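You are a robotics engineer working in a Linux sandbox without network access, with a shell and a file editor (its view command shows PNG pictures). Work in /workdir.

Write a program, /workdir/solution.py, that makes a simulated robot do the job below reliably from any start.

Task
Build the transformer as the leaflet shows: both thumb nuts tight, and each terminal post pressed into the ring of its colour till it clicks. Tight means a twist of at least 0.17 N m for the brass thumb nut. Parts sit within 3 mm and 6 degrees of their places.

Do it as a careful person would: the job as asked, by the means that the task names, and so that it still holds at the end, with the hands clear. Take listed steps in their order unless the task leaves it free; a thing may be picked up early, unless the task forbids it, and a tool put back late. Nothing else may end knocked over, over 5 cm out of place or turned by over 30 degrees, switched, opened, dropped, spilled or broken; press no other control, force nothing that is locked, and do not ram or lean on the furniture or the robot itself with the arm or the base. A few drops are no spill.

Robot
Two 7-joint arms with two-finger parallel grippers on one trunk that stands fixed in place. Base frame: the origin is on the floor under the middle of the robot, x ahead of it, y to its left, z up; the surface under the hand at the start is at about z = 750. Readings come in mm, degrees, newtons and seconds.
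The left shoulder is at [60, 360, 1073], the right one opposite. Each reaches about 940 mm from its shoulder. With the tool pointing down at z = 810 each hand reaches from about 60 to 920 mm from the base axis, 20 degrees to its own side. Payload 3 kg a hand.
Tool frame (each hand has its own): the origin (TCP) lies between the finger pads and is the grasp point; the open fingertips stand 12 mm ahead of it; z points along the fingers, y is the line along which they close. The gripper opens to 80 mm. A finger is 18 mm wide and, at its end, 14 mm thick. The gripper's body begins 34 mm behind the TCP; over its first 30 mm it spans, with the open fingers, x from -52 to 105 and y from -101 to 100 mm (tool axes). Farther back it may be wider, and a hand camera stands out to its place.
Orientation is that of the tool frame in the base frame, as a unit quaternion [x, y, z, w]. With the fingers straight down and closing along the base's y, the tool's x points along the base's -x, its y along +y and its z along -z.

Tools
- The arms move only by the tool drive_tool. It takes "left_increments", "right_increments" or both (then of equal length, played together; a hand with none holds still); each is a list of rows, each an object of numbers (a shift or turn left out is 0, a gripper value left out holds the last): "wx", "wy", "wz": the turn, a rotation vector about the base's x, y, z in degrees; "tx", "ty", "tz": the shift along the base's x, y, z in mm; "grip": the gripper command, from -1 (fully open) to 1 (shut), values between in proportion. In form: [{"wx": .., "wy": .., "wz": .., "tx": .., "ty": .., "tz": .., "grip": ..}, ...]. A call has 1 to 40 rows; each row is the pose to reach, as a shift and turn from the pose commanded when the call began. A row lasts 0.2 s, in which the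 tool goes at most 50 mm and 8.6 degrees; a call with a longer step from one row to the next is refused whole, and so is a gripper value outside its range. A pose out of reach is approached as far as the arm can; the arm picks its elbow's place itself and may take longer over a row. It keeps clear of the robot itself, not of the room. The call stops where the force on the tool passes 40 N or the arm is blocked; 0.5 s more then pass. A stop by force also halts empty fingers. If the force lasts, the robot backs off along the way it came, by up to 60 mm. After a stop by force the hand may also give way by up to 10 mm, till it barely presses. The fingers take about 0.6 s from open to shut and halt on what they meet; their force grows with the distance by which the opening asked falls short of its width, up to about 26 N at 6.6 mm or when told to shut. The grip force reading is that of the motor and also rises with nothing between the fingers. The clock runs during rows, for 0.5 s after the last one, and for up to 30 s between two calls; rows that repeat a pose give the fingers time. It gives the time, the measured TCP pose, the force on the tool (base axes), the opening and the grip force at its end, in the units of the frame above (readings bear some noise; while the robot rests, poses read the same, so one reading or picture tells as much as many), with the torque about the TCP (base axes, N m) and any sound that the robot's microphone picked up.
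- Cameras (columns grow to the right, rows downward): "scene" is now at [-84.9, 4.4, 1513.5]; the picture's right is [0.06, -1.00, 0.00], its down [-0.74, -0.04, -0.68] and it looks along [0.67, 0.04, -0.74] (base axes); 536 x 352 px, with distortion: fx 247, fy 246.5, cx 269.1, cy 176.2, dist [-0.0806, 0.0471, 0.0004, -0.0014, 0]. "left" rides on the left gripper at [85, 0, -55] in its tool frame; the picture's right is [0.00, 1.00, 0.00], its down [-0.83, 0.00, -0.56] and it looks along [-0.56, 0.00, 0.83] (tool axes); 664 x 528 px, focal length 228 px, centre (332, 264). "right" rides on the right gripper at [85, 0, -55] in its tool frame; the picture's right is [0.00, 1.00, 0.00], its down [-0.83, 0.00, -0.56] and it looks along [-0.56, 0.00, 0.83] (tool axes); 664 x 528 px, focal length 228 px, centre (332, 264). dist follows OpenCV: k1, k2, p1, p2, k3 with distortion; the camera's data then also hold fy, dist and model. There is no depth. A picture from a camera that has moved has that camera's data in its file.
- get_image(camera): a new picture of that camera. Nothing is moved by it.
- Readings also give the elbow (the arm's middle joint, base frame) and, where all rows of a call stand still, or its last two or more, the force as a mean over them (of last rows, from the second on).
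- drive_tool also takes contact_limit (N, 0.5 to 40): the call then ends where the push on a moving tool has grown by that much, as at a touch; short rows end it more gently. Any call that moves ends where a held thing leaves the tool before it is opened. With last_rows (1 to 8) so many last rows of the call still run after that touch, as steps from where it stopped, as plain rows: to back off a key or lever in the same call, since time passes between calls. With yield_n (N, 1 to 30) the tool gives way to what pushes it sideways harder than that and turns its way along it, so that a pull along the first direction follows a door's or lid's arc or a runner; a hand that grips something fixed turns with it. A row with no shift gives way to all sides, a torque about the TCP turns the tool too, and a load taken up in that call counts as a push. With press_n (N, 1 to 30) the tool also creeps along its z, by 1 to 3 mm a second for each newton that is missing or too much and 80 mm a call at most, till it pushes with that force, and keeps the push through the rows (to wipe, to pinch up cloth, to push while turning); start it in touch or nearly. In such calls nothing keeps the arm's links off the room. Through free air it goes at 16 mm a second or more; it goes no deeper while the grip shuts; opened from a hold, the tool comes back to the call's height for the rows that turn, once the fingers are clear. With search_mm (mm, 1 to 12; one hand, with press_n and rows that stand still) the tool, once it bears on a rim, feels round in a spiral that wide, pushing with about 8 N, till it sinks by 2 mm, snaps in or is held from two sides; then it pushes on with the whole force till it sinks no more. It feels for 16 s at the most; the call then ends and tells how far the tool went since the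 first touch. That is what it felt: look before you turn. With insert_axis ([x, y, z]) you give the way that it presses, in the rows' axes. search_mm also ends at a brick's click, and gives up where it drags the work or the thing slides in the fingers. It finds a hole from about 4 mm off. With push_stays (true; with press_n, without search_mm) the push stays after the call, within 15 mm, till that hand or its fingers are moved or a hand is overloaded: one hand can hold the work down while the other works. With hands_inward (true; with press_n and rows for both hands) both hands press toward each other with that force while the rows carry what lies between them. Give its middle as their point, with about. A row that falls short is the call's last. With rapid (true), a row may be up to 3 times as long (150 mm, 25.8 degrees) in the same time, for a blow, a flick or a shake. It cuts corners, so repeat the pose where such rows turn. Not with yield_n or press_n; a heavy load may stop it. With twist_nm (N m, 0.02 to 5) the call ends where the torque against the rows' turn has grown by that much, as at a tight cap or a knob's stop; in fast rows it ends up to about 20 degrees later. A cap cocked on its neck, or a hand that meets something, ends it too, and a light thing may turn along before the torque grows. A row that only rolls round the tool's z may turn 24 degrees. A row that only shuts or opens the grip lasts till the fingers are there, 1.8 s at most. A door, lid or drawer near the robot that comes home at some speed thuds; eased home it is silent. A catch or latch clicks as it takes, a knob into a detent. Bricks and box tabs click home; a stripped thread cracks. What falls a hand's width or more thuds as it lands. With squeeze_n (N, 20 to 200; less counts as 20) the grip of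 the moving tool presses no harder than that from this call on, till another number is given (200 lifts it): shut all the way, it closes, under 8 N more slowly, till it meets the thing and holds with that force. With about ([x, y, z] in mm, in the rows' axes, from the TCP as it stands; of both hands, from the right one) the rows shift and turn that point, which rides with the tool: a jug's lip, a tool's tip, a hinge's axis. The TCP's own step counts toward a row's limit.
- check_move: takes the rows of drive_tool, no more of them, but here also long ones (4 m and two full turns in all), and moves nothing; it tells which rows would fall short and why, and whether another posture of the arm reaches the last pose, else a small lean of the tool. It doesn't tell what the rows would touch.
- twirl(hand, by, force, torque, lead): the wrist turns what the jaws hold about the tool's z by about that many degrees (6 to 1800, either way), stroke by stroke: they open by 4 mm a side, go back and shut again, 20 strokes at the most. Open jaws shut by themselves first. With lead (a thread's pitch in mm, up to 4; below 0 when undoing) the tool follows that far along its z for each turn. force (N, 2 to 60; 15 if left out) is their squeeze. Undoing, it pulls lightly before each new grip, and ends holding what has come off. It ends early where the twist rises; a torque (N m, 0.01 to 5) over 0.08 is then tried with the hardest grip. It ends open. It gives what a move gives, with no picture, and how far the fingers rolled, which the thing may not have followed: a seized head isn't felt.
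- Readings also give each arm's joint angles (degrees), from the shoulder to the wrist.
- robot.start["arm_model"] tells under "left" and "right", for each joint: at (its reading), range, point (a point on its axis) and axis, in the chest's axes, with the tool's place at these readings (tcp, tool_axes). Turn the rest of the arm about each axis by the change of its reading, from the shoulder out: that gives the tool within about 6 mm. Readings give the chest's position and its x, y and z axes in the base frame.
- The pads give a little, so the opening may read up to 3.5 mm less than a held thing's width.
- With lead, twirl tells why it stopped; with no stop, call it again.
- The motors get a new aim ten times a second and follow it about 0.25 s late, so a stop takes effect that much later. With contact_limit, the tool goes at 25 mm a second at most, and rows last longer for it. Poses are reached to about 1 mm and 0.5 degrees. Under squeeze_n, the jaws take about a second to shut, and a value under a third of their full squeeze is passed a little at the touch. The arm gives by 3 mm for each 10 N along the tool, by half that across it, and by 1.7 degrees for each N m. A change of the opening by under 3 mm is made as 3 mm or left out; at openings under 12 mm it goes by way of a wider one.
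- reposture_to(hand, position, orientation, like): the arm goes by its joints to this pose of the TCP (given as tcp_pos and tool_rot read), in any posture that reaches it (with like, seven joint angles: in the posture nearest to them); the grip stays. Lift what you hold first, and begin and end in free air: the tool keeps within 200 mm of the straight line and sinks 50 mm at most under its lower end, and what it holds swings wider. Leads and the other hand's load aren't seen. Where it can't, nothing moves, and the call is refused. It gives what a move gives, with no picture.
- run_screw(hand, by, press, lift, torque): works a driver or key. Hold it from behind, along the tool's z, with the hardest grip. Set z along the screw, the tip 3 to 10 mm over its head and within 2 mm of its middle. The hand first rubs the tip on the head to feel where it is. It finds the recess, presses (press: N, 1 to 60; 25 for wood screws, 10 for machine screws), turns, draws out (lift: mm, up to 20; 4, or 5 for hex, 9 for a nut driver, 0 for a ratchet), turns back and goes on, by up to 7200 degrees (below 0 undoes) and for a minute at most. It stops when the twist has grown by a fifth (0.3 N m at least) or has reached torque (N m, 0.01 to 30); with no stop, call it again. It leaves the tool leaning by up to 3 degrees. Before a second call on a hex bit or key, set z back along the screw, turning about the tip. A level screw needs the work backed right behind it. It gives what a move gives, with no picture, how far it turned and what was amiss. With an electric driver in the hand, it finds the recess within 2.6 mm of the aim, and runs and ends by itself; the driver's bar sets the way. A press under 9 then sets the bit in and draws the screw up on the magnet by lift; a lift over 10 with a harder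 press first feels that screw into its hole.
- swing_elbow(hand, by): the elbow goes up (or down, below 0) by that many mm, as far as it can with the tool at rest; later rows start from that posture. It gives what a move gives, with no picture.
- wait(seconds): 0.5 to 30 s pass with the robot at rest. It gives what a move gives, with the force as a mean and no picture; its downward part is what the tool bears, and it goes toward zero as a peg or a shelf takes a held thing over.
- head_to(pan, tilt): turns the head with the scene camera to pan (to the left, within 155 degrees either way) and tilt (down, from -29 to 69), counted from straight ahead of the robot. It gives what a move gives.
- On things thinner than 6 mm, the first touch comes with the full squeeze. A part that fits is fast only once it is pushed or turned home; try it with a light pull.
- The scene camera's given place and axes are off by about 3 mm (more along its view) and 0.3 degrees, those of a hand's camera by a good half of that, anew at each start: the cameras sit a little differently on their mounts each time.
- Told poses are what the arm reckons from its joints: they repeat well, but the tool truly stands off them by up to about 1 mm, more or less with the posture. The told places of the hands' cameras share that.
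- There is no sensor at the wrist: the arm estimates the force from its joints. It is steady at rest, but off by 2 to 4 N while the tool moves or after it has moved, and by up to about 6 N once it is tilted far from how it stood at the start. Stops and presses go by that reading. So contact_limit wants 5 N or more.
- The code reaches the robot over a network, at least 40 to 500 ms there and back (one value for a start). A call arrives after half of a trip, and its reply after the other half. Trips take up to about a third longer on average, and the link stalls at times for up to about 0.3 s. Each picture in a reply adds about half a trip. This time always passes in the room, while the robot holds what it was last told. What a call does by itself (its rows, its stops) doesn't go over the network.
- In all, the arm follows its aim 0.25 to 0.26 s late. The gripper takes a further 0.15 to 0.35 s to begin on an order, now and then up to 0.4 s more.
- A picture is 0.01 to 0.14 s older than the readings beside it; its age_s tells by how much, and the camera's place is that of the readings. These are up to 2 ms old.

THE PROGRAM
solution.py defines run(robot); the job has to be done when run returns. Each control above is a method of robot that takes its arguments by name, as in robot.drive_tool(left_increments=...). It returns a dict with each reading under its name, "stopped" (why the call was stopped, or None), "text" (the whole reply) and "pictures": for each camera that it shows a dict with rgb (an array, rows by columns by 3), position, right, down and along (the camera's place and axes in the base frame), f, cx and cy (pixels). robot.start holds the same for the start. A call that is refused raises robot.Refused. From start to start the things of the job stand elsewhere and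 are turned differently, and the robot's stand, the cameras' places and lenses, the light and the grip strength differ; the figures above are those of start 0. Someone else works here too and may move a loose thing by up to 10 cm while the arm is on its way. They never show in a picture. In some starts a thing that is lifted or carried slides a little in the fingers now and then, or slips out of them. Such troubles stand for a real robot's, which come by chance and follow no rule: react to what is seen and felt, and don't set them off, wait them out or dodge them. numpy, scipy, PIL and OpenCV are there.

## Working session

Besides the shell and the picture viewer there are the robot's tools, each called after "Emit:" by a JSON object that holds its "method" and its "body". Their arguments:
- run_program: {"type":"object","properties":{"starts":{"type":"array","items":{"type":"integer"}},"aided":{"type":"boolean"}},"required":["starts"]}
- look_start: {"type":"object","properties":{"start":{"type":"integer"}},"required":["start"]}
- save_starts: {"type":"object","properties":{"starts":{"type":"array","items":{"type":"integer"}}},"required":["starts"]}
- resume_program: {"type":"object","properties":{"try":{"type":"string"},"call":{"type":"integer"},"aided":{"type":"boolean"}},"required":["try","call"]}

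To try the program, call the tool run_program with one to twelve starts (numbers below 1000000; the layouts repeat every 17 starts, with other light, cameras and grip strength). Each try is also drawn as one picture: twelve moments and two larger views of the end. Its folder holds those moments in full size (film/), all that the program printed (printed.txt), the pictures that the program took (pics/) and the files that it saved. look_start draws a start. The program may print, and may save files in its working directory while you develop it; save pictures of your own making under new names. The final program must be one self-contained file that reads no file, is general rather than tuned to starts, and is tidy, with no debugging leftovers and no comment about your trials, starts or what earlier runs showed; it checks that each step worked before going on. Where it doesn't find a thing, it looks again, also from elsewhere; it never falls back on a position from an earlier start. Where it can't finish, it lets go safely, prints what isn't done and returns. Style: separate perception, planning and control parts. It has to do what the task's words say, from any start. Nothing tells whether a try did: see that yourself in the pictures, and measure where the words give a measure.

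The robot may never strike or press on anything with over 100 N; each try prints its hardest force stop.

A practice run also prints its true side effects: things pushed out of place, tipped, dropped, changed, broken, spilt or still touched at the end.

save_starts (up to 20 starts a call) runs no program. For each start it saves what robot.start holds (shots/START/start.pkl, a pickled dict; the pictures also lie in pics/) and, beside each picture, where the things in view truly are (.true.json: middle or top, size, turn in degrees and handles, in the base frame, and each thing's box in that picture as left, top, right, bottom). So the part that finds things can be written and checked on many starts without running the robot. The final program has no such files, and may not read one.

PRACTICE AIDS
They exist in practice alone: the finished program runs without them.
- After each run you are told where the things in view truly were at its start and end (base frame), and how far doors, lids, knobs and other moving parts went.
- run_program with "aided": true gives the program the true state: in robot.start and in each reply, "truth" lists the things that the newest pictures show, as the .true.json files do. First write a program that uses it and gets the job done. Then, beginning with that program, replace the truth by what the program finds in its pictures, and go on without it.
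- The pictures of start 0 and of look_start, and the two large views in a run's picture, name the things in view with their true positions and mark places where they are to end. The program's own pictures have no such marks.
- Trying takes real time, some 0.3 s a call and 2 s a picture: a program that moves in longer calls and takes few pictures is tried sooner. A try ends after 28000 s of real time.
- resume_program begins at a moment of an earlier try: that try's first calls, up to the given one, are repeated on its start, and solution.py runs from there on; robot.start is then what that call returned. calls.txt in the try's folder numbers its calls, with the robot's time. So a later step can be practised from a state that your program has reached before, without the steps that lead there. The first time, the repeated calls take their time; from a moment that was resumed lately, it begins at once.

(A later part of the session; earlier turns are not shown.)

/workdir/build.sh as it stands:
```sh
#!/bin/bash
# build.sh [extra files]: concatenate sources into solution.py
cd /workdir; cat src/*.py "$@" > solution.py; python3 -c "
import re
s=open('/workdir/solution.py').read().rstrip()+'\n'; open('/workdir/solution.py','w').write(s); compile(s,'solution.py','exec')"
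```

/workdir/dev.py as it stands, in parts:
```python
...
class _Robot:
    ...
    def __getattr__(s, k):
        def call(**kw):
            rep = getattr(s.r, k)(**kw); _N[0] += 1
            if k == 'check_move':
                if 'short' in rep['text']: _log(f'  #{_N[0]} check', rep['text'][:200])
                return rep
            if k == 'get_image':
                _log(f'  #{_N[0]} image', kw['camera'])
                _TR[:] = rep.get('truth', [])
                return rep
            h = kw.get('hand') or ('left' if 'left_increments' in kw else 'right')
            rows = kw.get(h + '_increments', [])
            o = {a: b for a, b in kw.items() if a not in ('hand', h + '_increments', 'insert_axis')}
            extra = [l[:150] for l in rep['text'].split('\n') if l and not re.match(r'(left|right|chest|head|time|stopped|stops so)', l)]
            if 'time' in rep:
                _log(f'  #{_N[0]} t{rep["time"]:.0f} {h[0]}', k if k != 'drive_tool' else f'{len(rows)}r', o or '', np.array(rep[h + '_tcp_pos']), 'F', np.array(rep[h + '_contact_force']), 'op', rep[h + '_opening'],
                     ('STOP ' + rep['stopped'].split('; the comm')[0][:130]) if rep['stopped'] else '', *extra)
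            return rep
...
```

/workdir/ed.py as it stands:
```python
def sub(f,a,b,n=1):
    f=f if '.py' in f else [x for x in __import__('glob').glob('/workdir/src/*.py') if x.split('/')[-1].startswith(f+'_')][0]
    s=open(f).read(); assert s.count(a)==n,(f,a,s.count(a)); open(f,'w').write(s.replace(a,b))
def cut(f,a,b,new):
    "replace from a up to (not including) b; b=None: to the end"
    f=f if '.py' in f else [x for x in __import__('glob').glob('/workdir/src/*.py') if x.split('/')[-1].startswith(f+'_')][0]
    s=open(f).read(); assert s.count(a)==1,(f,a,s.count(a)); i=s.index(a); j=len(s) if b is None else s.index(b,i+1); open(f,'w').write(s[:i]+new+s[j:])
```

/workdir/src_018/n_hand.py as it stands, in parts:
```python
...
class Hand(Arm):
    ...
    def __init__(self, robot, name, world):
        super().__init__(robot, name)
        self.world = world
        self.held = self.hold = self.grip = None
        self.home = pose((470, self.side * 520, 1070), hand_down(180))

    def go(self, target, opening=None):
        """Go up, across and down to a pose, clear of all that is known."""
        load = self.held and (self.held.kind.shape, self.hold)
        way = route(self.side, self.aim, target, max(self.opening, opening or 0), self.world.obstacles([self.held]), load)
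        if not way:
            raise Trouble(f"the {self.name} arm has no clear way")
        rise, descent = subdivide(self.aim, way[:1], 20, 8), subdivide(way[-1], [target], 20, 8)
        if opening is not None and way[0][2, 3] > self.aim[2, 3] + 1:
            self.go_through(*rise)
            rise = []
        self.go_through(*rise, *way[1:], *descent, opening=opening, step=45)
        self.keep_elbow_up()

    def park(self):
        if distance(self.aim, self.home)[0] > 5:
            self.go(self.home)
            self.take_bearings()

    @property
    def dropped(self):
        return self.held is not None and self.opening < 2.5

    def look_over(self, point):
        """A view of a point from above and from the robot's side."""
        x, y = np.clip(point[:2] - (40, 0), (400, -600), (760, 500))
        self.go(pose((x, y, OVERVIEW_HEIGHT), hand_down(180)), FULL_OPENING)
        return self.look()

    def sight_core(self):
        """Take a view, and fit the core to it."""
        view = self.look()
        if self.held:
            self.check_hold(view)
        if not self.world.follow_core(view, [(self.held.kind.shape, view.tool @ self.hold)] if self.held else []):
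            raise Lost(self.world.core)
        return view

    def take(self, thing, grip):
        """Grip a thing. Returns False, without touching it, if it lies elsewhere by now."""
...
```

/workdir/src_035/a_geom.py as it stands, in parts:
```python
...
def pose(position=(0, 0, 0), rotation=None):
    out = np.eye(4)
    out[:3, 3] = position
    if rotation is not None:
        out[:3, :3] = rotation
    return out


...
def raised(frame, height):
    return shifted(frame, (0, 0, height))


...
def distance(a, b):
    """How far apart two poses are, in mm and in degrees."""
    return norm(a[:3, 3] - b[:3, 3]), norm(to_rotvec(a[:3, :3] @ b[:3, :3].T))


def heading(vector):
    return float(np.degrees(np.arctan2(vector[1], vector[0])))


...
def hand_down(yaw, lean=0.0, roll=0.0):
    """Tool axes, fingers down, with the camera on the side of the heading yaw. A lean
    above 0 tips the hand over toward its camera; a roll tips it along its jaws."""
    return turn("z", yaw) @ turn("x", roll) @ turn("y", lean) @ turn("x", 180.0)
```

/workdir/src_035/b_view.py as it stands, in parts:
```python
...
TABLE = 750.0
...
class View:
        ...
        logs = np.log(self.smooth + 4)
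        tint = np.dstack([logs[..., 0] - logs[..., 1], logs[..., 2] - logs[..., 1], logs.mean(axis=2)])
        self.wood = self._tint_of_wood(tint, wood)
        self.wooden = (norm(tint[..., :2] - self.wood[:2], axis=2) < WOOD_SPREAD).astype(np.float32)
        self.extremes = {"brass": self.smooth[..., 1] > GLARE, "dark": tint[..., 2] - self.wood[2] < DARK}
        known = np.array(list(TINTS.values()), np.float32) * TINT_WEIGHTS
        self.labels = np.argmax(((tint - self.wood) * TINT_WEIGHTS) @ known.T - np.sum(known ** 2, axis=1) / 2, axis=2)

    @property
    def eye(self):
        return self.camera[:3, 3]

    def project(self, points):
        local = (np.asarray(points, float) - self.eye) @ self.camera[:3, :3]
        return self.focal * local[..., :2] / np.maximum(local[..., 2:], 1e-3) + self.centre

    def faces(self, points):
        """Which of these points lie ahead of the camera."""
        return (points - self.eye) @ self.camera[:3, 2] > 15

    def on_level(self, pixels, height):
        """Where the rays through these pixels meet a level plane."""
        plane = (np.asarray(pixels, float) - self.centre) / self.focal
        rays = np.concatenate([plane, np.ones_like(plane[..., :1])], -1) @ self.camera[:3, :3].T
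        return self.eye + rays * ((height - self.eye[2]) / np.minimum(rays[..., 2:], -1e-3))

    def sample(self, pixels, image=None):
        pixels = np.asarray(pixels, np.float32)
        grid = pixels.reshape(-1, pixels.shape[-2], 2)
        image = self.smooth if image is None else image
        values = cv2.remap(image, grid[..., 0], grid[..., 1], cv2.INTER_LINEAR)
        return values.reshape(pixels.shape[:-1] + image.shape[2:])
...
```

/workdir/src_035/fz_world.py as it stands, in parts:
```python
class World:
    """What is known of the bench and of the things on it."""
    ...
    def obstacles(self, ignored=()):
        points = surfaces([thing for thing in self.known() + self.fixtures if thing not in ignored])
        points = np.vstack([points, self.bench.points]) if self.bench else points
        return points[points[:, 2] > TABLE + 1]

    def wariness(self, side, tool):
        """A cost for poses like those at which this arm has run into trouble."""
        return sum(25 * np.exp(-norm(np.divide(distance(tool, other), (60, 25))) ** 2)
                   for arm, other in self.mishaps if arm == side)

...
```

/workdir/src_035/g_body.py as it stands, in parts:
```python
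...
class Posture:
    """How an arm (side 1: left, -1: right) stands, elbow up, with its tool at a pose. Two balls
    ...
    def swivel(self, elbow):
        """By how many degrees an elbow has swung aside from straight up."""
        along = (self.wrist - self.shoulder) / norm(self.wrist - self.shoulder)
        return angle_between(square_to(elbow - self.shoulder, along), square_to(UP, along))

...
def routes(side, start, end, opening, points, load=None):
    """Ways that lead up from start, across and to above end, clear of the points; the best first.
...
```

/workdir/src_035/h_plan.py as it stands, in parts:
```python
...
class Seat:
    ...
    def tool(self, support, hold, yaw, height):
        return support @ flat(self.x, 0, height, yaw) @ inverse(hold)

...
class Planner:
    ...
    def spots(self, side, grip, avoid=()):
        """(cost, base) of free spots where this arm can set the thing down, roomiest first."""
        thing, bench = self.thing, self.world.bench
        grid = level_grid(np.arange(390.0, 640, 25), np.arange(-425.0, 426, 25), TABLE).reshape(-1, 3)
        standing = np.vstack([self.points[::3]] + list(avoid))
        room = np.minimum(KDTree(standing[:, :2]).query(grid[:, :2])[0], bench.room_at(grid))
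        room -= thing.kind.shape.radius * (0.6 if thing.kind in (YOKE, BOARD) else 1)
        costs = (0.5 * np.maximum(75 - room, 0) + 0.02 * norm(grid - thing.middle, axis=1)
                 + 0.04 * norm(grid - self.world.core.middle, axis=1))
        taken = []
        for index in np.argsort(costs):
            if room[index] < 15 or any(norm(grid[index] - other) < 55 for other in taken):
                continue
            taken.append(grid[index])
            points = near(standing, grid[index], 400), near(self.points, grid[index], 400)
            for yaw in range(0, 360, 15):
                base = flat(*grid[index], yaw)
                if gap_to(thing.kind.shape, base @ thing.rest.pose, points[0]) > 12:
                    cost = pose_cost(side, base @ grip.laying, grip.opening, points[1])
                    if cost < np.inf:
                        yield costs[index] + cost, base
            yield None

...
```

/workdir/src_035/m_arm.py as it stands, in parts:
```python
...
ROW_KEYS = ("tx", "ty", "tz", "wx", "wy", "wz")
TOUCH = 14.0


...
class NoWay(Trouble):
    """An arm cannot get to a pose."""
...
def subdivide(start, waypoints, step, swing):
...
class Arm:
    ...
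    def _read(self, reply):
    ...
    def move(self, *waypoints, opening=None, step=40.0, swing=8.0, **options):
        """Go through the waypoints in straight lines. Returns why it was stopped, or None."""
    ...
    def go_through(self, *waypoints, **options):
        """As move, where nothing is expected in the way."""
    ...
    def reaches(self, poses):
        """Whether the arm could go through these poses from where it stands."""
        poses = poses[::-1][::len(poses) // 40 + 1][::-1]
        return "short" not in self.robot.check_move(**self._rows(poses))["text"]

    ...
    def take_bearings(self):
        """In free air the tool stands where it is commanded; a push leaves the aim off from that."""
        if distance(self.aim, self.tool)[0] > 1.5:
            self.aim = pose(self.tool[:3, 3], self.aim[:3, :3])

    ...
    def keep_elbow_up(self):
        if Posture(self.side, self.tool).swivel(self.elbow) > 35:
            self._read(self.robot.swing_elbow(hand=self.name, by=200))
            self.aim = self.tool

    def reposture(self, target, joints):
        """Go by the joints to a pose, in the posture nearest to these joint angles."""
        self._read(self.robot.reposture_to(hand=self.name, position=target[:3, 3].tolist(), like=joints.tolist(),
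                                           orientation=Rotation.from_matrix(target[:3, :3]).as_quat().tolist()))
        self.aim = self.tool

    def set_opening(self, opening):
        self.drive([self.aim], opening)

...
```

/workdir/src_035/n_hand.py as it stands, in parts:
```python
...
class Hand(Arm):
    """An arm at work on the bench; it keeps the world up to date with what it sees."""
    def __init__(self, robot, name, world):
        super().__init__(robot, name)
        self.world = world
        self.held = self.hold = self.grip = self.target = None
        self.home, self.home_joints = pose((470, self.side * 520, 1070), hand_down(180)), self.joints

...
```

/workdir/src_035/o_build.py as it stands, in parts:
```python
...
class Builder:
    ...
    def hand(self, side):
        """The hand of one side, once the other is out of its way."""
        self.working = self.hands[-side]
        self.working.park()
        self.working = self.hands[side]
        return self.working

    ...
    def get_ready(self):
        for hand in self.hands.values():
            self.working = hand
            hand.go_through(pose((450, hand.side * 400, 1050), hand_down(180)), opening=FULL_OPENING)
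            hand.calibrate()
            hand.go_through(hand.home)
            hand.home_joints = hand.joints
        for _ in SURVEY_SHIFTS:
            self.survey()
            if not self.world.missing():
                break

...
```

```bash
cd /workdir && n=$(grep -n 'ADVANCE.*yoke' runs/035_start1739/log.txt | head -1 | cut -d: -f1); sed -n "$n,$((n+45))p" runs/035_start1739/log.txt | cut -c1-260
```

```text
ADVANCE after #239 the yoke
  #241 t376 r 25r  [ 469.5 -520.2 1069.9] F [ 0.   0.3 -1.1] op 58.7 
TAKE left yoke [484.2 -14.6 750. ] 89.8 yaw0 l0.0 s0.0 r0.0 a0 g7 
  #243 t382 l 27r  [483.9 -14.8 819. ] F [ 0.5  0.  -0.5] op 36.4 
  #244 t383 l swing_elbow {'by': 200} [484.3 -14.9 819.3] F [ 1.1 -0.7 -1.6] op 36.4 
  #245 image left
 follow yoke 117 True q0.77 [484.6 -16.  750. ] 90.0 rest0
  #246 t384 l 2r  [484.2 -16.  793.5] F [ 0.3 -1.4  0.2] op 36.4 
  #247 t386 l 6r {'contact_limit': 14.0} [484.7 -15.8 763.4] F [ 1.   0.9 -0.4] op 36.4 
 settled err [ 0.1  0.2 -0.6] off [0. 0. 0.]
  #248 t387 l 1r  [484.7 -15.8 763.5] F [ 0.7  0.8 -0.3] op 22.0 
OVER x0 yaw180
  #249 check left hand would fall short: row 6 (row 6: joint 1 at its end (1 is at the shoulder); short by 75.0 mm and 0.0 degrees; another posture of the arm reaches the last pose)
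  #250 check left hand would fall short: row 6 (row 6: joint 1 at its end (1 is at the shoulder); short by 75.0 mm and 0.0 degrees; another posture of the arm reaches the last pose)
  #251 check left hand would fall short: row 26 (row 26: joint 1 at its end (1 is at the shoulder); short by 75.0 mm and 0.0 degrees; another posture of the arm reaches the last pose)
  #252 check left hand would fall short: row 26 (row 26: joint 1 at its end (1 is at the shoulder); short by 75.0 mm and 0.0 degrees; another posture of the arm reaches the last pose)
  #253 check left hand would fall short: row 26 (row 26: joint 1 at its end (1 is at the shoulder); short by 75.0 mm and 0.0 degrees; another posture of the arm reaches the last pose)
  #254 check left hand would fall short: row 38 (row 38: joint 1 at its end (1 is at the shoulder); short by 75.0 mm and 0.0 degrees; another posture of the arm reaches the last pose)
TROUBLE the left arm has no clear way
CLEAR [484.7 -15.8 763.5]
  #255 t389 l 1r  [484.7 -15.8 763.5] F [ 0.7  0.9 -0.3] op 22.0 
  #256 t391 l 6r  [485.1 -15.4 818.6] F [ 1.3 -0.5 -5.6] op 22.0 
DOWN [515. -25. 750.] -135.0
  #257 check left hand would fall short: row 18, 19 (row 18: joint 1, 7 at its end (1 is at the shoulder); short by 2.0 mm and 4.0 degrees; another posture of the arm reaches the last pose)
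  #258 check left hand would fall short: row 18, 19 (row 18: joint 1, 7 at its end (1 is at the shoulder); short by 2.0 mm and 4.0 degrees; another posture of the arm reaches the last pose)
  #259 check left hand would fall short: row 19, 20 (row 19: joint 1, 7 at its end (1 is at the shoulder); short by 15.0 mm and 3.0 degrees; another posture of the arm reaches the last pose)
  #260 check left hand would fall short: row 19, 20 (row 19: joint 1, 7 at its end (1 is at the shoulder); short by 3.0 mm and 5.0 degrees; another posture of the arm reaches the last pose)
  #261 check left hand would fall short: row 19, 20 (row 19: joint 1, 7 at its end (1 is at the shoulder); short by 2.0 mm and 4.0 degrees; another posture of the arm reaches the last pose)
  #262 check left hand would fall short: row 30, 31 (row 30: joint 1, 7 at its end (1 is at the shoulder); short by 2.0 mm and 4.0 degrees; another posture of the arm reaches the last pose)
TROUBLE the left arm has no clear way
CLEAR [485.1 -15.4 818.6]
  #263 t392 l 1r  [484.8 -15.8 817.9] F [ 1.1 -0.5 -4.2] op 22.0 
  #264 t394 l 6r  [485.  -16.  873.7] F [ 1.   1.3 -5.4] op 22.0 
DOWN [515. -25. 750.] -135.0
  #265 check left hand would fall short: row 18, 19 (row 18: joint 1, 7 at its end (1 is at the shoulder); short by 2.0 mm and 4.0 degrees; another posture of the arm reaches the last pose)
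  #266 check left hand would fall short: row 18, 19 (row 18: joint 1, 7 at its end (1 is at the shoulder); short by 2.0 mm and 4.0 degrees; another posture of the arm reaches the last pose)
  #267 check left hand would fall short: row 19, 20 (row 19: joint 1, 7 at its end (1 is at the shoulder); short by 15.0 mm and 3.0 degrees; another posture of the arm reaches the last pose)
  #268 check left hand would fall short: row 19, 20 (row 19: joint 1, 7 at its end (1 is at the shoulder); short by 3.0 mm and 5.0 degrees; another posture of the arm reaches the last pose)
  #269 check left hand would fall short: row 19, 20 (row 19: joint 1, 7 at its end (1 is at the shoulder); short by 2.0 mm and 4.0 degrees; another posture of the arm reaches the last pose)
  #270 check left hand would fall short: row 30, 31 (row 30: joint 1, 7 at its end (1 is at the shoulder); short by 2.0 mm and 4.0 degrees; another posture of the arm reaches the last pose)
TROUBLE the left arm has no clear way
CLEAR [485.  -16.  873.7]
  #271 t396 l 1r  [484.9 -15.3 873.1] F [ 0.3  0.5 -4.2] op 22.0 
  #272 t397 l 6r  [484.9 -15.7 928.5] F [ 1.1 -0.5 -5.9] op 22.0 
DOWN [515. -25. 750.] -135.0
  #273 check left hand would fall short: row 18, 19 (row 18: joint 1, 7 at its end (1 is at the shoulder); short by 2.0 mm and 4.0 degrees; another posture of the arm reaches the last pose)
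```

View /workdir/runs/035_start1739/film.png

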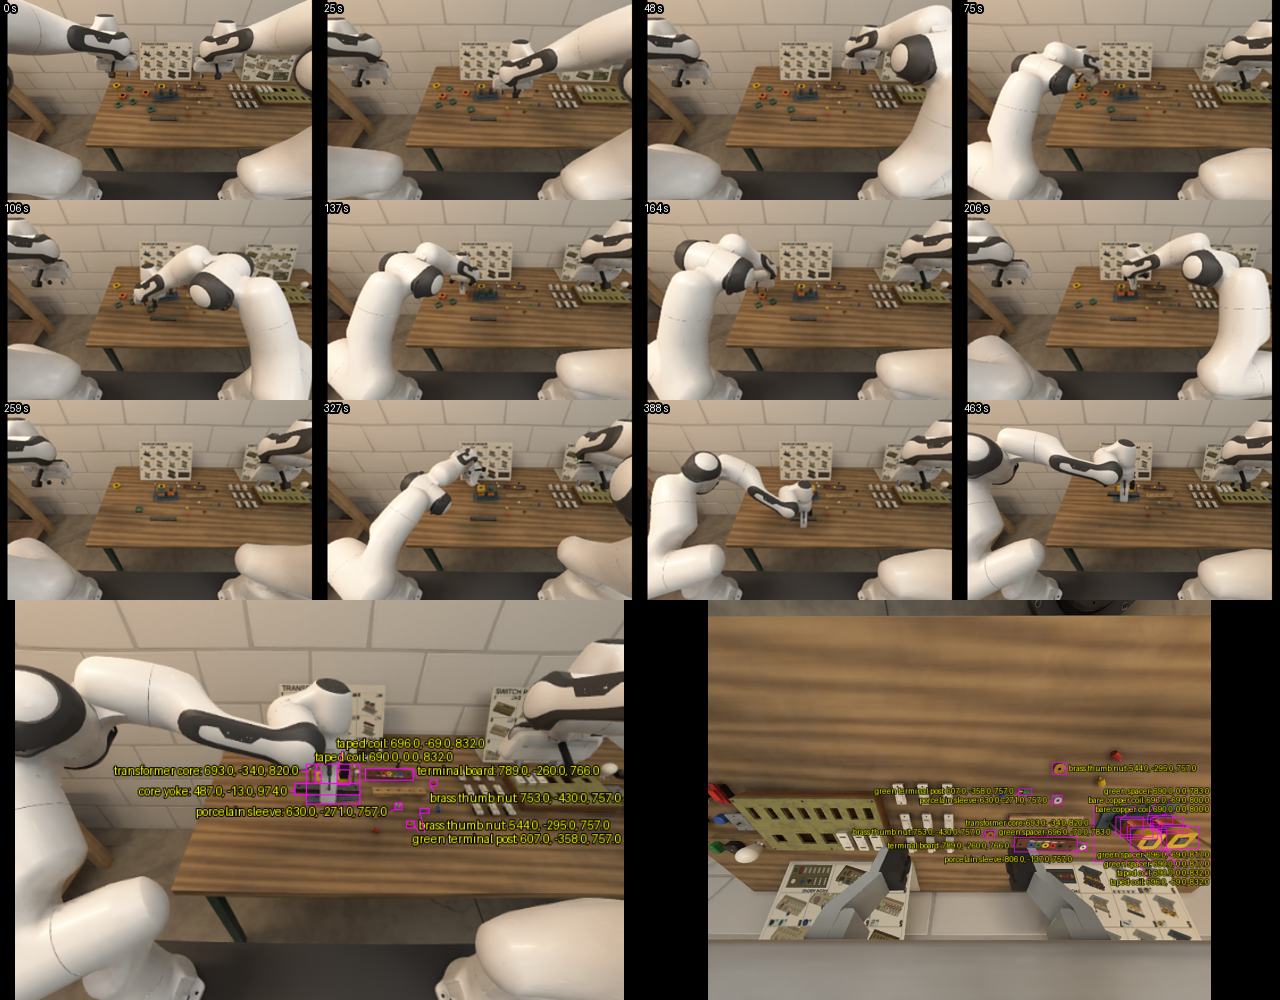

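```bash
cd /workdir && ls runs/035_start1739; head -c 600 runs/035_start1739/calls.txt; cat t65.py; ls runs/035_start1739/pics | head -5; cat runs/035_start1739/pics/$(ls runs/035_start1739/pics | grep json | tail -1); grep -c swing_elbow runs/035_*/log.txt; grep -n 'swing_elbow' runs/035_start1739/log.txt
```

```text
calls.txt
film
film.png
log.txt
pics
printed.txt
solution.py
states.pkl
1 1.8 s drive_tool
2 1.8 s get_image
3 3.2 s drive_tool
4 4.8 s drive_tool
5 4.8 s get_image
6 6.3 s drive_tool
7 7.8 s drive_tool
8 7.8 s get_image
9 9.9 s drive_tool
10 9.9 s get_image
11 12.0 s drive_tool
12 12.0 s get_image
13 13.8 s drive_tool
14 13.9 s get_image
15 16.7 s drive_tool
16 18.0 s drive_tool
17 18.1 s get_image
18 20.2 s drive_tool
19 20.2 s get_image
20 22.5 s drive_tool
21 22.5 s get_image
22 25.1 s drive_tool
23 25.1 s get_image
24 27.8 s drive_tool
25 35.1 s drive_tool
26 35.1 s get_image
27 37.2 s drive_tool
28 37.2 s get_image
29 39.2 s drive_tool
30 39.3 s get_image
31from load import *
s=pickle.load(open(sorted(glob.glob('shots/*/start.pkl'))[0],'rb'))
def fk(name,q):
    m=s['arm_model'][name]; T=np.eye(4); out=[]
    for j,a in zip([dict(point=p,axis=x,at=t) for p,x,t in zip(m['point'],m['axis'],m['at'])],q):
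        p,ax=np.array(j['point']),np.array(j['axis']); out.append((apply(T,p)+(0,0,1073),T[:3,:3]@ax))
        T=T@pose(p)@pose(rotation=from_rotvec(ax*(a-j['at'])))@pose(-p)
    return out,pose((0,0,1073))@T@pose(m['tcp'],np.array(m['tool_axes']).T)
if __name__=='__main__':
    print(s['arm_model']['right'].keys())
    for name,side,q in (('right',-1,[20.2,62.6,5.7,65.5,-33.4,29.9,-131.1]),('right',-1,[-10.0,40.0,-3.4,109.3,56.0,65.1,31.6]),('left',1,[9.1,-21.9,8.9,138.5,3.8,63.3,15.7])):
        js,tool=fk(name,q); print(tool[:3,3],tool[:3,2])
        for p,a in js[3:]: print('  ',p,a)
        P=Posture(side,tool); print('model wrist',P.wrist,P.bend, np.cross(tool[:3,2],P.wrist-(tool[:3,3]-HAND_LENGTH*tool[:3,2]))/88)
    js,tool=fk('right',[20.2,62.6,5.7,65.5,-33.4,29.9,-131.1]); P=Posture(-1,tool)
    d=np.array([643,-12,897.])-P.wrist; a=js[5][1]; f=js[4][1]; print('nut: along j6',d@a,'along forearm',d@f,'third',d@np.cross(a,f))
000_left.json
000_left.png
000_right.json
000_right.png
000_scene.json
{"position": [485.0, 70.2, 872.8], "right": [1.0, -0.0028, -0.0029], "down": [-0.0008, -0.8251, 0.5649], "along": [-0.004, -0.5649, -0.8251], "f": 228.0, "cx": 332.0, "cy": 264.0, "age_s": 0.02}runs/035_start1724/log.txt:3
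runs/035_start1732/log.txt:3
runs/035_start1734/log.txt:2
runs/035_start1735/log.txt:1
runs/035_start1736/log.txt:0
runs/035_start1737/log.txt:1
runs/035_start1738/log.txt:5
runs/035_start1739/log.txt:2
runs/035_start1740/log.txt:3
runs/035_start1741/log.txt:5
319:  #225 t352 r swing_elbow {'by': 200} [590.1 144.1 823.9] F [ 1.1  0.5 -0.4] op 64.4 
349:  #244 t383 l swing_elbow {'by': 200} [484.3 -14.9 819.3] F [ 1.1 -0.7 -1.6] op 36.4 
```

```bash
cd /workdir && cat rs.py ed.py ev; sed -i "s/'op', rep\[h + '_opening'\],/'op', rep[h + '_opening'], 'J', *np.round(rep[h + '_joint angles']).astype(int),/" dev.py && grep -n "'J'" dev.py | cut -c1-80; grep -n ' l ' runs/035_start1739/log.txt | grep -B6 '#243' | cut -c1-150
```

```text
# rs.py RUN n : writes resume.py for the state at ADVANCE after #n (n>0: at picture n); prints the call number to resume at
import sys,pickle,zlib,base64,re
run,n=sys.argv[1],int(sys.argv[2])
S,bare=pickle.load(open(f'/workdir/runs/{run}/states.pkl','rb'))
st=S[-n] if -n in S else S[n]
open('/workdir/resume.py','w').write('\nRESUME = %r\n'%base64.b64encode(zlib.compress(pickle.dumps((n,st,bare)))).decode())
log=open(f'/workdir/runs/{run}/log.txt').read()
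t=[m.group(2) for m in re.finditer(r'#(\d+) t(\d+)',log) if int(m.group(1))<=n][-1]; print('time',t)
print([l for l in open(f'/workdir/runs/{run}/calls.txt') if re.search(rf'\b{t}\.\d|\b{int(t)-1}\.[5-9]',l)][:6])
def sub(f,a,b,n=1):
    f=f if '.py' in f else [x for x in __import__('glob').glob('/workdir/src/*.py') if x.split('/')[-1].startswith(f+'_')][0]
    s=open(f).read(); assert s.count(a)==n,(f,a,s.count(a)); open(f,'w').write(s.replace(a,b))
def cut(f,a,b,new):
    "replace from a up to (not including) b; b=None: to the end"
    f=f if '.py' in f else [x for x in __import__('glob').glob('/workdir/src/*.py') if x.split('/')[-1].startswith(f+'_')][0]
    s=open(f).read(); assert s.count(a)==1,(f,a,s.count(a)); i=s.index(a); j=len(s) if b is None else s.index(b,i+1); open(f,'w').write(s[:i]+new+s[j:])
#!/bin/bash
# ev run : the eventful lines of a log
grep -E -A${2:-0} "STRESS|TROUBLE|perched|TILTED|SURVEY|OFF|False|STOP.*(40 N|left the|blocked)|rest[12]" runs/$1/log.txt | grep -v "^--" | sed -e 's/TROUBLE the held thing left the tool//' -e 's/  */ /g' | grep -v '^$' | cut -c1-170 | uniq
26:                _log(f'  #{_N[0]} t{rep["time"]:.0f} {h[0]}', k if k != 'driv
306:  #213 t332 l 1r  [793.5   3.  772.2] F [0.  0.6 0.1] op 50.4 
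308:  #215 t336 l 16r  [590.6 156.3 802.2] F [-0.4  1.7 -3.6] op 50.4 
309:  #216 t337 l 6r {'contact_limit': 14.0} [590.5 156.2 772.4] F [-0.6  0.   0.2] op 50.0 
310:  #217 t338 l 1r  [590.5 156.3 772.3] F [-0.1  0.4 -0.5] op 73.1 
311:  #218 t340 l 4r  [590.  156.  826.8] F [-0.9  0.9 -2.5] op 73.1 
315:  #221 t344 l 15r  [ 470.   519.8 1069.9] F [ 1.  -0.2 -0.7] op 73.1 
348:  #243 t382 l 27r  [483.9 -14.8 819. ] F [ 0.5  0.  -0.5] op 36.4 
```

```bash
cd /workdir && python3 rs.py 035_start1739 239 && ./build.sh dev.py resume.py
```

```text
time 370
['238 369.5 s drive_tool\n', '239 369.6 s get_image\n', '240 369.9 s check_move\n']
```

Emit:
{"method": "resume_program", "body": {"try": "035_start1739", "call": 239}}

```text
start 1739: the program ran to its end; ended at 469 s after 271 calls; force stops 0; side effects: tf yoke is still touched; picture: runs/036_start1739/film.png
truly, at the start (base frame, mm): transformer core middle [693.0, -34.0, 820.0], turned 95.0 degrees; green spacer middle [569.0, 69.0, 755.0], turned 23.0 degrees; green spacer middle [606.0, 299.0, 755.0], turned -148.0 degrees; bare copper coil middle [716.0, 116.0, 762.0], turned -94.0 degrees; bare copper coil middle [684.0, 283.0, 762.0], turned -92.0 degrees; green spacer middle [638.0, 202.0, 755.0], turned 39.0 degrees; green spacer middle [780.0, 250.0, 755.0], turned 50.0 degrees; taped coil middle [800.0, 353.0, 760.0], turned -51.0 degrees; taped coil middle [793.0, -2.0, 760.0], turned 91.0 degrees; core yoke middle [485.0, -16.0, 758.0], turned 90.0 degrees; porcelain sleeve middle [630.0, -271.0, 757.0], turned 133.0 degrees; porcelain sleeve middle [806.0, -137.0, 757.0], turned -60.0 degrees; terminal board middle [789.0, -260.0, 766.0], turned -93.0 degrees; brass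 thumb nut middle [753.0, -430.0, 757.0], turned -77.0 degrees; brass thumb nut middle [544.0, -295.0, 757.0], turned -115.0 degrees; green terminal post middle [607.0, -358.0, 757.0], turned 82.0 degrees
truly, at the end (base frame, mm): transformer core middle [693.0, -34.0, 820.0], turned 95.0 degrees; green spacer middle [696.0, -70.0, 783.0], turned 96.0 degrees; green spacer middle [696.0, -69.0, 817.0], turned -85.0 degrees; bare copper coil middle [690.0, 0.0, 800.0], turned -85.0 degrees; bare copper coil middle [696.0, -69.0, 800.0], turned 5.0 degrees; green spacer middle [690.0, 0.0, 817.0], turned -85.0 degrees; green spacer middle [690.0, 0.0, 783.0], turned 5.0 degrees; taped coil middle [690.0, 0.0, 832.0], turned 5.0 degrees; taped coil middle [696.0, -69.0, 832.0], turned 5.0 degrees; core yoke middle [487.0, -16.0, 974.0], turned 90.0 degrees; porcelain sleeve middle [630.0, -271.0, 757.0], turned 133.0 degrees; porcelain sleeve middle [806.0, -137.0, 757.0], turned -60.0 degrees; terminal board middle [789.0, -260.0, 766.0], turned -93.0 degrees; brass thumb nut middle [753.0, -430.0, 757.0], turned -77.0 degrees; brass thumb nut middle [544.0, -295.0, 757.0], turned -115.0 degrees; green terminal post middle [607.0, -358.0, 757.0], turned 82.0 degrees
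Stopped: the left arm has no clear way. Not done: put on the yoke; put on the left sleeve at 111 mm; put on the right sleeve at 111 mm; put on the board; put on the left nut at 133 mm; put on the right nut at 133 mm; turn down the right nut at 133 mm; tighten the left nut at 133 mm; tighten the right nut at 133 mm; put the posts into their rings
```

```bash
cd /workdir && head -16 runs/036_start1739/log.txt | cut -c1-200; sed -n 295,347p runs/035_start1739/log.txt | grep -E 'TAKE|DOWN| l ' | cut -c1-120
```

```text
ADVANCE after #239 the yoke
  #241 t375 r 25r  [ 468.9 -520.5 1069.7] F [ 0.8 -0.2 -0.5] op 58.7 J 10 -21 -30 138 -12 61 -12 
TAKE left yoke [484.2 -14.6 750. ] 89.8 yaw0 l0.0 s0.0 r0.0 a0 g7 
  #243 t382 l 27r  [483.8 -15.  818.7] F [ 0.3  0.2 -1. ] op 36.4 J 160 -54 -117 118 -64 53 -9 
  #244 t383 l swing_elbow {'by': 200} [484.  -14.6 818.8] F [ 1.3 -0.9 -1.7] op 36.4 J 163 -49 -121 119 -59 49 -11 
  #245 image left
 follow yoke 117 True q0.79 [484.6 -16.3 750. ] 90.0 rest0
  #246 t384 l 2r  [484.7 -16.2 794. ] F [ 0.2 -1.1 -0.1] op 36.4 J 164 -54 -122 117 -65 50 -9 
  #247 t386 l 6r {'contact_limit': 14.0} [484.7 -16.9 764. ] F [ 1.1 -0.2  0. ] op 36.4 J 164 -60 -122 115 -71 51 -6 
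 settled err [ 0.1 -0.6  0. ] off [0. 0. 0.]
  #248 t387 l 1r  [484.3 -16.8 764. ] F [-1.  -0.3  0.3] op 22.0 J 164 -60 -122 116 -71 51 -6 
OVER x0 yaw180
  #249 check left hand would fall short: row 6 (row 6: joint 1 at its end (1 is at the shoulder); short by 75.0 mm and 0.0 degrees; another posture of the arm reaches the last pose)
  #250 check left hand would fall short: row 6 (row 6: joint 1 at its end (1 is at the shoulder); short by 75.0 mm and 0.0 degrees; another posture of the arm reaches the last pose)
  #251 check left hand would fall short: row 26 (row 26: joint 1 at its end (1 is at the shoulder); short by 75.0 mm and 0.0 degrees; another posture of the arm reaches the last pose)
  #252 check left hand would fall short: row 26 (row 26: joint 1 at its end (1 is at the shoulder); short by 75.0 mm and 0.0 degrees; another posture of the arm reaches the last pose)
TAKE left taped coil [792.7  -1.8 750. ] 0.9 yaw270 l-42 s-15 r6 a4 g7 
  #209 t327 l 26r  [792.7   4.2 826.2] F [-0.7 -0.3 -1.5] op 72.7 
  #211 t328 l 2r  [792.8   3.8 802.1] F [ 0.7  1.6 -0.9] op 72.7 
  #212 t330 l 6r {'contact_limit': 14.0} [793.3   3.1 771.8] F [-1.8  1.5 -1.7] op 72.7 
  #213 t332 l 1r  [793.5   3.  772.2] F [0.  0.6 0.1] op 50.4 
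DOWN [590. 150. 750.] 0.0
  #215 t336 l 16r  [590.6 156.3 802.2] F [-0.4  1.7 -3.6] op 50.4 
  #216 t337 l 6r {'contact_limit': 14.0} [590.5 156.2 772.4] F [-0.6  0.   0.2] op 50.0 
  #217 t338 l 1r  [590.5 156.3 772.3] F [-0.1  0.4 -0.5] op 73.1 
  #218 t340 l 4r  [590.  156.  826.8] F [-0.9  0.9 -2.5] op 73.1 
  #221 t344 l 15r  [ 470.   519.8 1069.9] F [ 1.  -0.2 -0.7] op 73.1 
TAKE right taped coil [590.  144.4 750. ] -1.1 yaw0 l0.0 s0.0 r0.0 a0 g7 
TAKE left yoke [484.2 -14.6 750. ] 89.8 yaw0 l0.0 s0.0 r0.0 a0 g7 
```

```bash
cd /workdir && cat > x7.py <<'EOF'

def run(robot):
    np.set_printoptions(precision=0, suppress=True)
    h = Hand(robot, "left", World())
    def show(tag): print(tag, h.tool[:3,3], h.joints, 'sw', round(Posture(1,h.tool).swivel(h.elbow)), h.reply.get('time'))
    show('start')
    t0 = h.aim
    print(h.move(raised(h.aim, 1040-h.aim[2,3]))); show('up')
    like = h.joints.copy(); like[[0,1,2,4]] = heading(h.tool[:3,3]-(60,360,0)), 15, 0, 0
    try:
        h.reposture(h.aim, like); show('repostured'); print(h.reply['text'][:60])
    except robot.Refused as e: print('refused', e)
    print(h.move(t0)); show('down')
    for x,y,z in ((470,520,1070),(484,-15,819),(470,520,1070),(484,-15,819),(470,520,1070),(600,-100,850),(450,300,980),(450,0,850)):
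        h.move(pose((x,y,z), hand_down(180 if z>900 else 90))); show('at')
EOF
./build.sh x7.py
```

```text
(no output)
```

Emit:
{"method": "resume_program", "body": {"try": "035_start1739", "call": 244}}

```text
start 1739: the program ran to its end; ended at 421 s after 11 calls; force stops 0; side effects: none; picture: runs/037_start1739/film.png
truly, at the start (base frame, mm): transformer core middle [693.0, -34.0, 820.0], turned 95.0 degrees; green spacer middle [569.0, 69.0, 755.0], turned 23.0 degrees; green spacer middle [606.0, 299.0, 755.0], turned -148.0 degrees; bare copper coil middle [716.0, 116.0, 762.0], turned -94.0 degrees; bare copper coil middle [684.0, 283.0, 762.0], turned -92.0 degrees; green spacer middle [638.0, 202.0, 755.0], turned 39.0 degrees; green spacer middle [780.0, 250.0, 755.0], turned 50.0 degrees; taped coil middle [800.0, 353.0, 760.0], turned -51.0 degrees; taped coil middle [793.0, -2.0, 760.0], turned 91.0 degrees; core yoke middle [485.0, -16.0, 758.0], turned 90.0 degrees; porcelain sleeve middle [630.0, -271.0, 757.0], turned 133.0 degrees; porcelain sleeve middle [806.0, -137.0, 757.0], turned -60.0 degrees; terminal board middle [789.0, -260.0, 766.0], turned -93.0 degrees; brass thumb nut middle [753.0, -430.0, 757.0], turned -77.0 degrees; brass thumb nut middle [544.0, -295.0, 757.0], turned -115.0 degrees; green terminal post middle [607.0, -358.0, 757.0], turned 82.0 degrees
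truly, at the end (base frame, mm): transformer core middle [693.0, -35.0, 820.0], turned 95.0 degrees; green spacer middle [696.0, -70.0, 783.0], turned 96.0 degrees; green spacer middle [696.0, -69.0, 817.0], turned -84.0 degrees; bare copper coil middle [690.0, 0.0, 800.0], turned -85.0 degrees; bare copper coil middle [696.0, -69.0, 800.0], turned 6.0 degrees; green spacer middle [690.0, 0.0, 817.0], turned -85.0 degrees; green spacer middle [690.0, 0.0, 783.0], turned 5.0 degrees; taped coil middle [690.0, 0.0, 832.0], turned 5.0 degrees; taped coil middle [696.0, -69.0, 832.0], turned 6.0 degrees; core yoke middle [485.0, -16.0, 758.0], turned 90.0 degrees; porcelain sleeve middle [630.0, -271.0, 757.0], turned 133.0 degrees; porcelain sleeve middle [806.0, -137.0, 757.0], turned -60.0 degrees; terminal board middle [789.0, -260.0, 766.0], turned -93.0 degrees; brass thumb nut middle [753.0, -430.0, 757.0], turned -77.0 degrees; brass thumb nut middle [544.0, -295.0, 757.0], turned -115.0 degrees; green terminal post middle [607.0, -358.0, 757.0], turned 82.0 degrees
start [484. -15. 819.] [ 163.  -49. -121.  119.  -60.   49.  -11.] sw 45 382.9
None
up [ 484.  -14. 1039.] [144. -39. -91. 115. -42.  70. -20.] sw 43 384.6
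repostured [ 485.  -15. 1040.] [  1.   6.  41. 117.  -5.  58. -46.] sw 5 389.4
time: 389.4
left_tcp_pos: [484.7, -14.8, 1040.4]
left_tool_r
None
down [484. -15. 818.] [ 11.  31.  29. 122. -27.  33. -31.] sw 17 391.3
at [ 470.  519. 1070.] [-32. -19.  10. 138.   4.  60. -24.] sw 4 395.6
at [484. -17. 818.] [ 10.  31.  30. 122. -28.  33. -29.] sw 18 399.3
at [ 470.  520. 1070.] [-33. -19.  11. 138.   4.  60. -25.] sw 4 402.9
at [484. -17. 819.] [  9.  32.  32. 122. -30.  34. -28.] sw 19 406.5
at [ 470.  520. 1070.] [-35. -19.  12. 138.   5.  60. -25.] sw 5 410.1
at [ 600. -102.  850.] [ 15.  49.  32.  86. -30.  54. -33.] sw 27 414.0
at [450. 299. 980.] [-14. -20.  24. 153.  12.  46.   0.] sw 9 417.0
at [450.   1. 850.] [  5.  23.  36. 130. -25.  33. -30.] sw 15 420.7
```

```bash
cd /workdir && cat > e2.py <<'EOF'
from ed import *
cut('n','        self.home, self.home_joints =','    @property\n    def dropped','''        self.home = pose((470, self.side * 520, 1070), hand_down(180))

    def travel(self, target, opening, beyond):
        """Go up, across and down to a pose, clear of all that is known, so that the pose `beyond` is in reach next."""
        load, ends = self.held and (self.held.kind.shape, self.hold), [target] if beyond is None else [target, beyond]
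        ways = routes(self.side, self.aim, target, max(self.opening, opening or 0), self.world.obstacles([self.held]), load)
        way = next((way for way in ways if self.reaches(way + ends)), None)
        if not way:
            raise NoWay(self.name, ends[-1])
        rise, descent = subdivide(self.aim, way[:1], 20, 8), subdivide(way[-1], [target], 20, 8)
        if opening is not None and way[0][2, 3] > self.aim[2, 3] + 1:
            self.go_through(*rise)
            rise = []
        self.go_through(*rise, *way[1:], *descent, opening=opening, step=45)

    def go(self, target, opening=None, beyond=None):
        """Travel to a pose, to stand there with the shoulder unwound and the elbow up."""
        for _ in range(2):
            if self.wound:
                self.untangle()
            self.travel(target, opening, beyond)
            if not self.wound:
                break
        self.keep_elbow_up()

    def park(self):
        if distance(self.aim, self.home)[0] > 5:
            try:
                self.go(self.home)
            except NoWay:
                self.untangle()
                self.go(self.home)
            self.take_bearings()

    def untangle(self):
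        """Rise high above everything and take up the usual posture: there, or else at home."""
        self.move(raised(self.aim, self.home[2, 3] + 30 - self.aim[2, 3]))
        self.take_bearings()
        if self.tool[2, 3] > TABLE + 280 and not self.reposture(self.aim):
            self.reposture(self.home)

''')
cut('m','    def reposture(self','    def set_opening','''    @property
    def wound(self):
        """Whether the shoulder has wound round, as it may while the upper arm passes the vertical."""
        return abs(self.joints[0]) > 100

    def reposture(self, target):
        """Go by the joints to a pose, in the usual posture. Returns whether the arm could."""
        try:
            self._read(self.robot.reposture_to(hand=self.name, position=target[:3, 3].tolist(), like=USUAL_JOINTS,
                                               orientation=Rotation.from_matrix(target[:3, :3]).as_quat().tolist()))
        except self.robot.Refused:
            return False
        self.aim = self.tool
        return True

''')
sub('m','TOUCH = 14.0\n','USUAL_JOINTS = [0.0, 10.0, 0.0, 120.0, 0.0, 60.0, -45.0]\nTOUCH = 14.0\n')
sub('o','            hand.home_joints = hand.joints\n','')
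sub('h','''                        yield costs[index] + cost, base''','''                        yield costs[index] + cost + self.world.wariness(side, base @ grip.laying), base''')
EOF
python3 e2.py && ./build.sh && python3 lint.py | head -3 && ./build.sh dev.py resume.py
```

```text
undefined set()
unused names set()
unused attrs set()
```

Emit:
{"method": "resume_program", "body": {"try": "035_start1739", "call": 239}}

```text
start 1739: the program ran to its end; ended at 1413 s after 383 calls; force stops 0; side effects: none; picture: runs/038_start1739/film.png
truly, at the start (base frame, mm): transformer core middle [693.0, -34.0, 820.0], turned 95.0 degrees; green spacer middle [569.0, 69.0, 755.0], turned 23.0 degrees; green spacer middle [606.0, 299.0, 755.0], turned -148.0 degrees; bare copper coil middle [716.0, 116.0, 762.0], turned -94.0 degrees; bare copper coil middle [684.0, 283.0, 762.0], turned -92.0 degrees; green spacer middle [638.0, 202.0, 755.0], turned 39.0 degrees; green spacer middle [780.0, 250.0, 755.0], turned 50.0 degrees; taped coil middle [800.0, 353.0, 760.0], turned -51.0 degrees; taped coil middle [793.0, -2.0, 760.0], turned 91.0 degrees; core yoke middle [485.0, -16.0, 758.0], turned 90.0 degrees; porcelain sleeve middle [630.0, -271.0, 757.0], turned 133.0 degrees; porcelain sleeve middle [806.0, -137.0, 757.0], turned -60.0 degrees; terminal board middle [789.0, -260.0, 766.0], turned -93.0 degrees; brass thumb nut middle [753.0, -430.0, 757.0], turned -77.0 degrees; brass thumb nut middle [544.0, -295.0, 757.0], turned -115.0 degrees; green terminal post middle [607.0, -358.0, 757.0], turned 82.0 degrees
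truly, at the end (base frame, mm): transformer core middle [693.0, -34.0, 820.0], turned 95.0 degrees; green spacer middle [696.0, -70.0, 783.0], turned 96.0 degrees; green spacer middle [696.0, -69.0, 817.0], turned -85.0 degrees; bare copper coil middle [691.0, 0.0, 800.0], turned -85.0 degrees; bare copper coil middle [696.0, -69.0, 800.0], turned 5.0 degrees; green spacer middle [691.0, 0.0, 817.0], turned -85.0 degrees; green spacer middle [690.0, 0.0, 783.0], turned 5.0 degrees; taped coil middle [691.0, 0.0, 832.0], turned 5.0 degrees; taped coil middle [696.0, -69.0, 832.0], turned 5.0 degrees; core yoke middle [693.0, -34.0, 853.0], turned 95.0 degrees; porcelain sleeve middle [700.0, -110.0, 868.0], turned 56.0 degrees; terminal board middle [694.0, -34.0, 879.0], turned -85.0 degrees; brass thumb nut middle [686.0, 41.0, 890.0], turned 84.0 degrees; brass thumb nut middle [700.0, -110.0, 890.0], turned -142.0 degrees; green terminal post middle [696.0, -56.0, 888.0], turned -73.0 degrees; black terminal post middle [690.0, 10.0, 888.0], turned 54.0 degrees
The transformer is built: both nuts are tight and all five posts have clicked home.
```

```bash
cd /workdir && head -12 runs/038_start1739/log.txt | cut -c1-150; grep -oE ' J( -?[0-9]+){7}' runs/038_start1739/log.txt | awk '{for(i=2;i<=8;i++){if(NR==1||$i<lo[i])lo[i]=$i; if(NR==1||$i>hi[i])hi[i]=$i}} END{for(i=2;i<=8;i++)printf "%d..%d ",lo[i],hi[i]; print ""}'; for r in runs/035_*; do echo "== $r"; ./ev ${r#runs/} | grep -vE 'SURVEY +missing \[\]|resists False' | cut -c1-130 | uniq | head -12; done 2>&1 | grep -v 1739 | head -90
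```

```text
ADVANCE after #239 the yoke
  #241 t375 r 25r  [ 469.4 -520.5 1069.7] F [ 0.3  0.4 -0.2] op 58.7 J 10 -21 -30 138 -12 61 -12 
TAKE left yoke [484.2 -14.6 750. ] 89.8 yaw0 l0.0 s0.0 r0.0 a0 g7 
  #243 t382 l 27r  [483.5 -15.2 818.7] F [ 1.3  0.3 -0.5] op 36.4 J 160 -54 -117 118 -65 53 -9 
  #244 t384 l 8r  [ 484.4  -14.9 1099.9] F [ 2.7 -1.4 -1.3] op 36.4 J 143 -40 -85 109 -40 78 -21 
  #245 t388 l reposture_to {'position': [484.2409027155236, -14.552257977640172, 1100.0], 'like': [0.0, 10.0, 0.0, 120.0, 0.0, 60.0, -45.0], 'orientat
  #247 t392 l 16r  [484.4 -14.6 819.3] F [ 1.3  0.1 -0.1] op 36.4 J 36 27 5 124 -5 30 -45 
  #248 image left
 follow yoke 117 False q0.50 [484.2 -14.6 750. ] 89.8 rest0
 follow yoke 220 False q0.50 [484.2 -14.6 750. ] 89.8 rest0
TROUBLE the yoke is not where it was
CLEAR [484.2 -14.6 758. ]
-68..160 -54..72 -117..68 54..141 -163..134 18..82 -136..119 
== runs/035_start1724
 follow yoke 117 False q0.78 [760.5 -64.1 750. ] 90.4 rest0
 follow yoke 220 False q0.78 [760.5 -64.1 750. ] 90.4 rest0
TROUBLE the yoke is not where it was
 follow yoke 117 False q0.62 [732.8 79.6 750. ] 99.5 rest0
 follow yoke 220 False q0.62 [732.8 79.6 750. ] 99.5 rest0
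TROUBLE the yoke is not where it was
 follow rack 120 False q0.69 [ 646.7 -337.1 750. ] 90.0 rest0
== runs/035_start1732
 #81 t127 l 23r [593.6 177.8 810.3] F [ 1.4 1.2 -1.1] op 0.0 STOP stopped in row 6 (left hand): the held thing left the tool
TROUBLE the left arm was stopped: stopped in row 6 (left hand): the held thing left the tool; the commanded pose is now the measur
 follow rack 120 False q0.88 [ 648.7 -384.3 750. ] 90.1 rest0
TROUBLE the jaws read 0 mm on the spacer
TROUBLE the nut is not where it was
 follow rack 120 False q0.68 [ 648.8 -383.4 750. ] 90.1 rest0
TROUBLE the nut is not where it was
 follow nut 43 True q0.84 [688.6 15.3 750. ] -0.6 rest1
 follow nut 43 True q0.76 [590.5 51. 750. ] 136.5 rest2
 follow nut 43 True q0.81 [588.9 48.8 750. ] -44.0 rest2
 follow nut 43 True q0.87 [589.7 48.6 750. ] -45.9 rest2
 follow nut 43 True q0.70 [589.4 49.9 750. ] 178.4 rest2
== runs/035_start1734
TROUBLE the jaws read 0 mm on the yellow post
== runs/035_start1735
 #75 t117 l 18r [775.8 379.3 810.7] F [ 0.4 -1.3 1.8] op 0.0 STOP stopped in row 5 (left hand): the held thing left the tool
TROUBLE the left arm was stopped: stopped in row 5 (left hand): the held thing left the tool; the commanded pose is now the measur
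 follow rack 120 False q0.78 [ 747.4 -183.8 750. ] 90.1 rest0
 #209 t296 l 16r [648.4 280.4 810.3] F [-0.3 0. 1.4] op 0.0 STOP stopped in row 5 (left hand): the held thing left the tool
TROUBLE the left arm was stopped: stopped in row 5 (left hand): the held thing left the tool; the commanded pose is now the measur
 #332 t491 l 16r [627.1 124.4 849.7] F [ 0.5 -0.2 0.9] op 36.6 STOP stopped in row 10 (left hand): the held thing left the tool
TROUBLE the left arm was stopped: stopped in row 10 (left hand): the held thing left the tool; the commanded pose is now the measu
SURVEY copper coil q0.52; black post q0.73 missing ['black post']
 #589 t1278 r 23r [ 642.9 -157.5 810.1] F [ 0.2 -2. 2. ] op 0.0 STOP stopped in row 18 (right hand): the held thing left the tool
TROUBLE the right arm was stopped: stopped in row 18 (right hand): the held thing left the tool; the commanded pose is now the mea
 follow rack 120 False q0.79 [ 750.1 -185. 750. ] 90.0 rest0
== runs/035_start1736
== runs/035_start1737
 #201 t400 l 12r [843. 180.1 809.8] F [-2.2 0.3 -0.4] op 0.0 STOP stopped in row 5 (left hand): the held thing left the tool
TROUBLE the left arm was stopped: stopped in row 5 (left hand): the held thing left the tool; the commanded pose is now the measur
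 follow rack 120 False q0.76 [ 747.4 -333.8 750. ] 90.2 rest0
 #248 t507 r 17r [ 840.4 -201.3 869.8] F [-0.5 -2.8 0.6] op 0.0 STOP stopped in row 7 (right hand): the held thing left the tool
TROUBLE the right arm was stopped: stopped in row 7 (right hand): the held thing left the tool; the commanded pose is now the meas
 follow nut 43 True q0.82 [ 830.3 -213. 750. ] 0.4 rest1
 follow nut 43 True q0.79 [ 613.9 -224.9 750. ] 60.4 rest1
 follow nut 43 True q0.91 [ 614.8 -225.5 750. ] 60.2 rest1
 follow nut 43 True q0.78 [ 598.7 -228.9 750. ] -163.0 rest2
 follow nut 43 True q0.85 [ 598.3 -228.3 750. ] -167.1 rest2
== runs/035_start1738
 #73 t130 l 26r [497.7 419.6 810.3] F [-0.5 -0.5 1.1] op 0.0 STOP stopped in row 8 (left hand): the held thing left the tool
TROUBLE the left arm was stopped: stopped in row 8 (left hand): the held thing left the tool; the commanded pose is now the measur
 follow rack 120 False q0.80 [ 748. -235.3 750. ] 89.9 rest0
 follow yoke 117 True q0.63 [865.6 122.6 750. ] 104.2 rest0 TILTED2
 #478 t1229 r 22r [ 639.2 -248.8 810.5] F [ 0. -0.5 1.2] op 0.0 STOP stopped in row 6 (right hand): the held thing left the tool
TROUBLE the right arm was stopped: stopped in row 6 (right hand): the held thing left the tool; the commanded pose is now the meas
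 follow rack 120 False q0.80 [ 748. -235.3 750. ] 89.9 rest0
SURVEY yoke q0.52 missing ['yoke']
SURVEY yoke q0.50 missing []
TROUBLE the left arm has no clear way
== runs/035_start1740
 #59 t98 r 22r [590.9 121.4 795.1] F [-1.1 1. 1.4] op 39.2 STOP stopped in row 9 (right hand): the held thing left the tool
TROUBLE the right arm was stopped: stopped in row 9 (right hand): the held thing left the tool; the commanded pose is now the meas
 follow rack 120 False q0.62 [ 648.8 -383.1 750. ] 90.3 rest0
TROUBLE the right arm has no clear way
 follow rack 120 False q0.62 [ 648.8 -383.1 750. ] 90.3 rest0
== runs/035_start1741
 #77 t123 l 12r [614.5 209.8 810.1] F [ 0.7 1.2 -1.2] op 39.8 STOP stopped in row 4 (left hand): the held thing left the tool
TROUBLE the left arm was stopped: stopped in row 4 (left hand): the held thing left the tool; the commanded pose is now the measur
 follow rack 120 False q0.89 [ 647.9 -334.5 750. ] 90.2 rest0
 follow yoke 117 False q0.71 [761.3 -63.7 750. ] 90.7 rest0
 follow yoke 220 False q0.71 [761.3 -63.7 750. ] 90.7 rest0
TROUBLE the yoke is not where it was
 #284 t489 r 17r [ 619.7 -334.6 794.9] F [-0.2 1.5 -1.8] op 8.1 STOP stopped in row 4 (right hand): the held thing left the tool
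TROUBLE the right arm was stopped: stopped in row 4 (right hand): the held thing left the tool; the commanded pose is now the meas
 follow board 121 True q0.83 [ 703.2 -328.7 750. ] -89.4 rest0 TILTED20
 follow board 121 True q0.83 [ 705.3 -285.3 750. ] -94.2 rest0 TILTED19
 follow board 121 True q0.79 [ 704.8 -284.9 750. ] -94.2 rest0 TILTED19
TROUBLE the right hand met something 13 mm short of its aim
```

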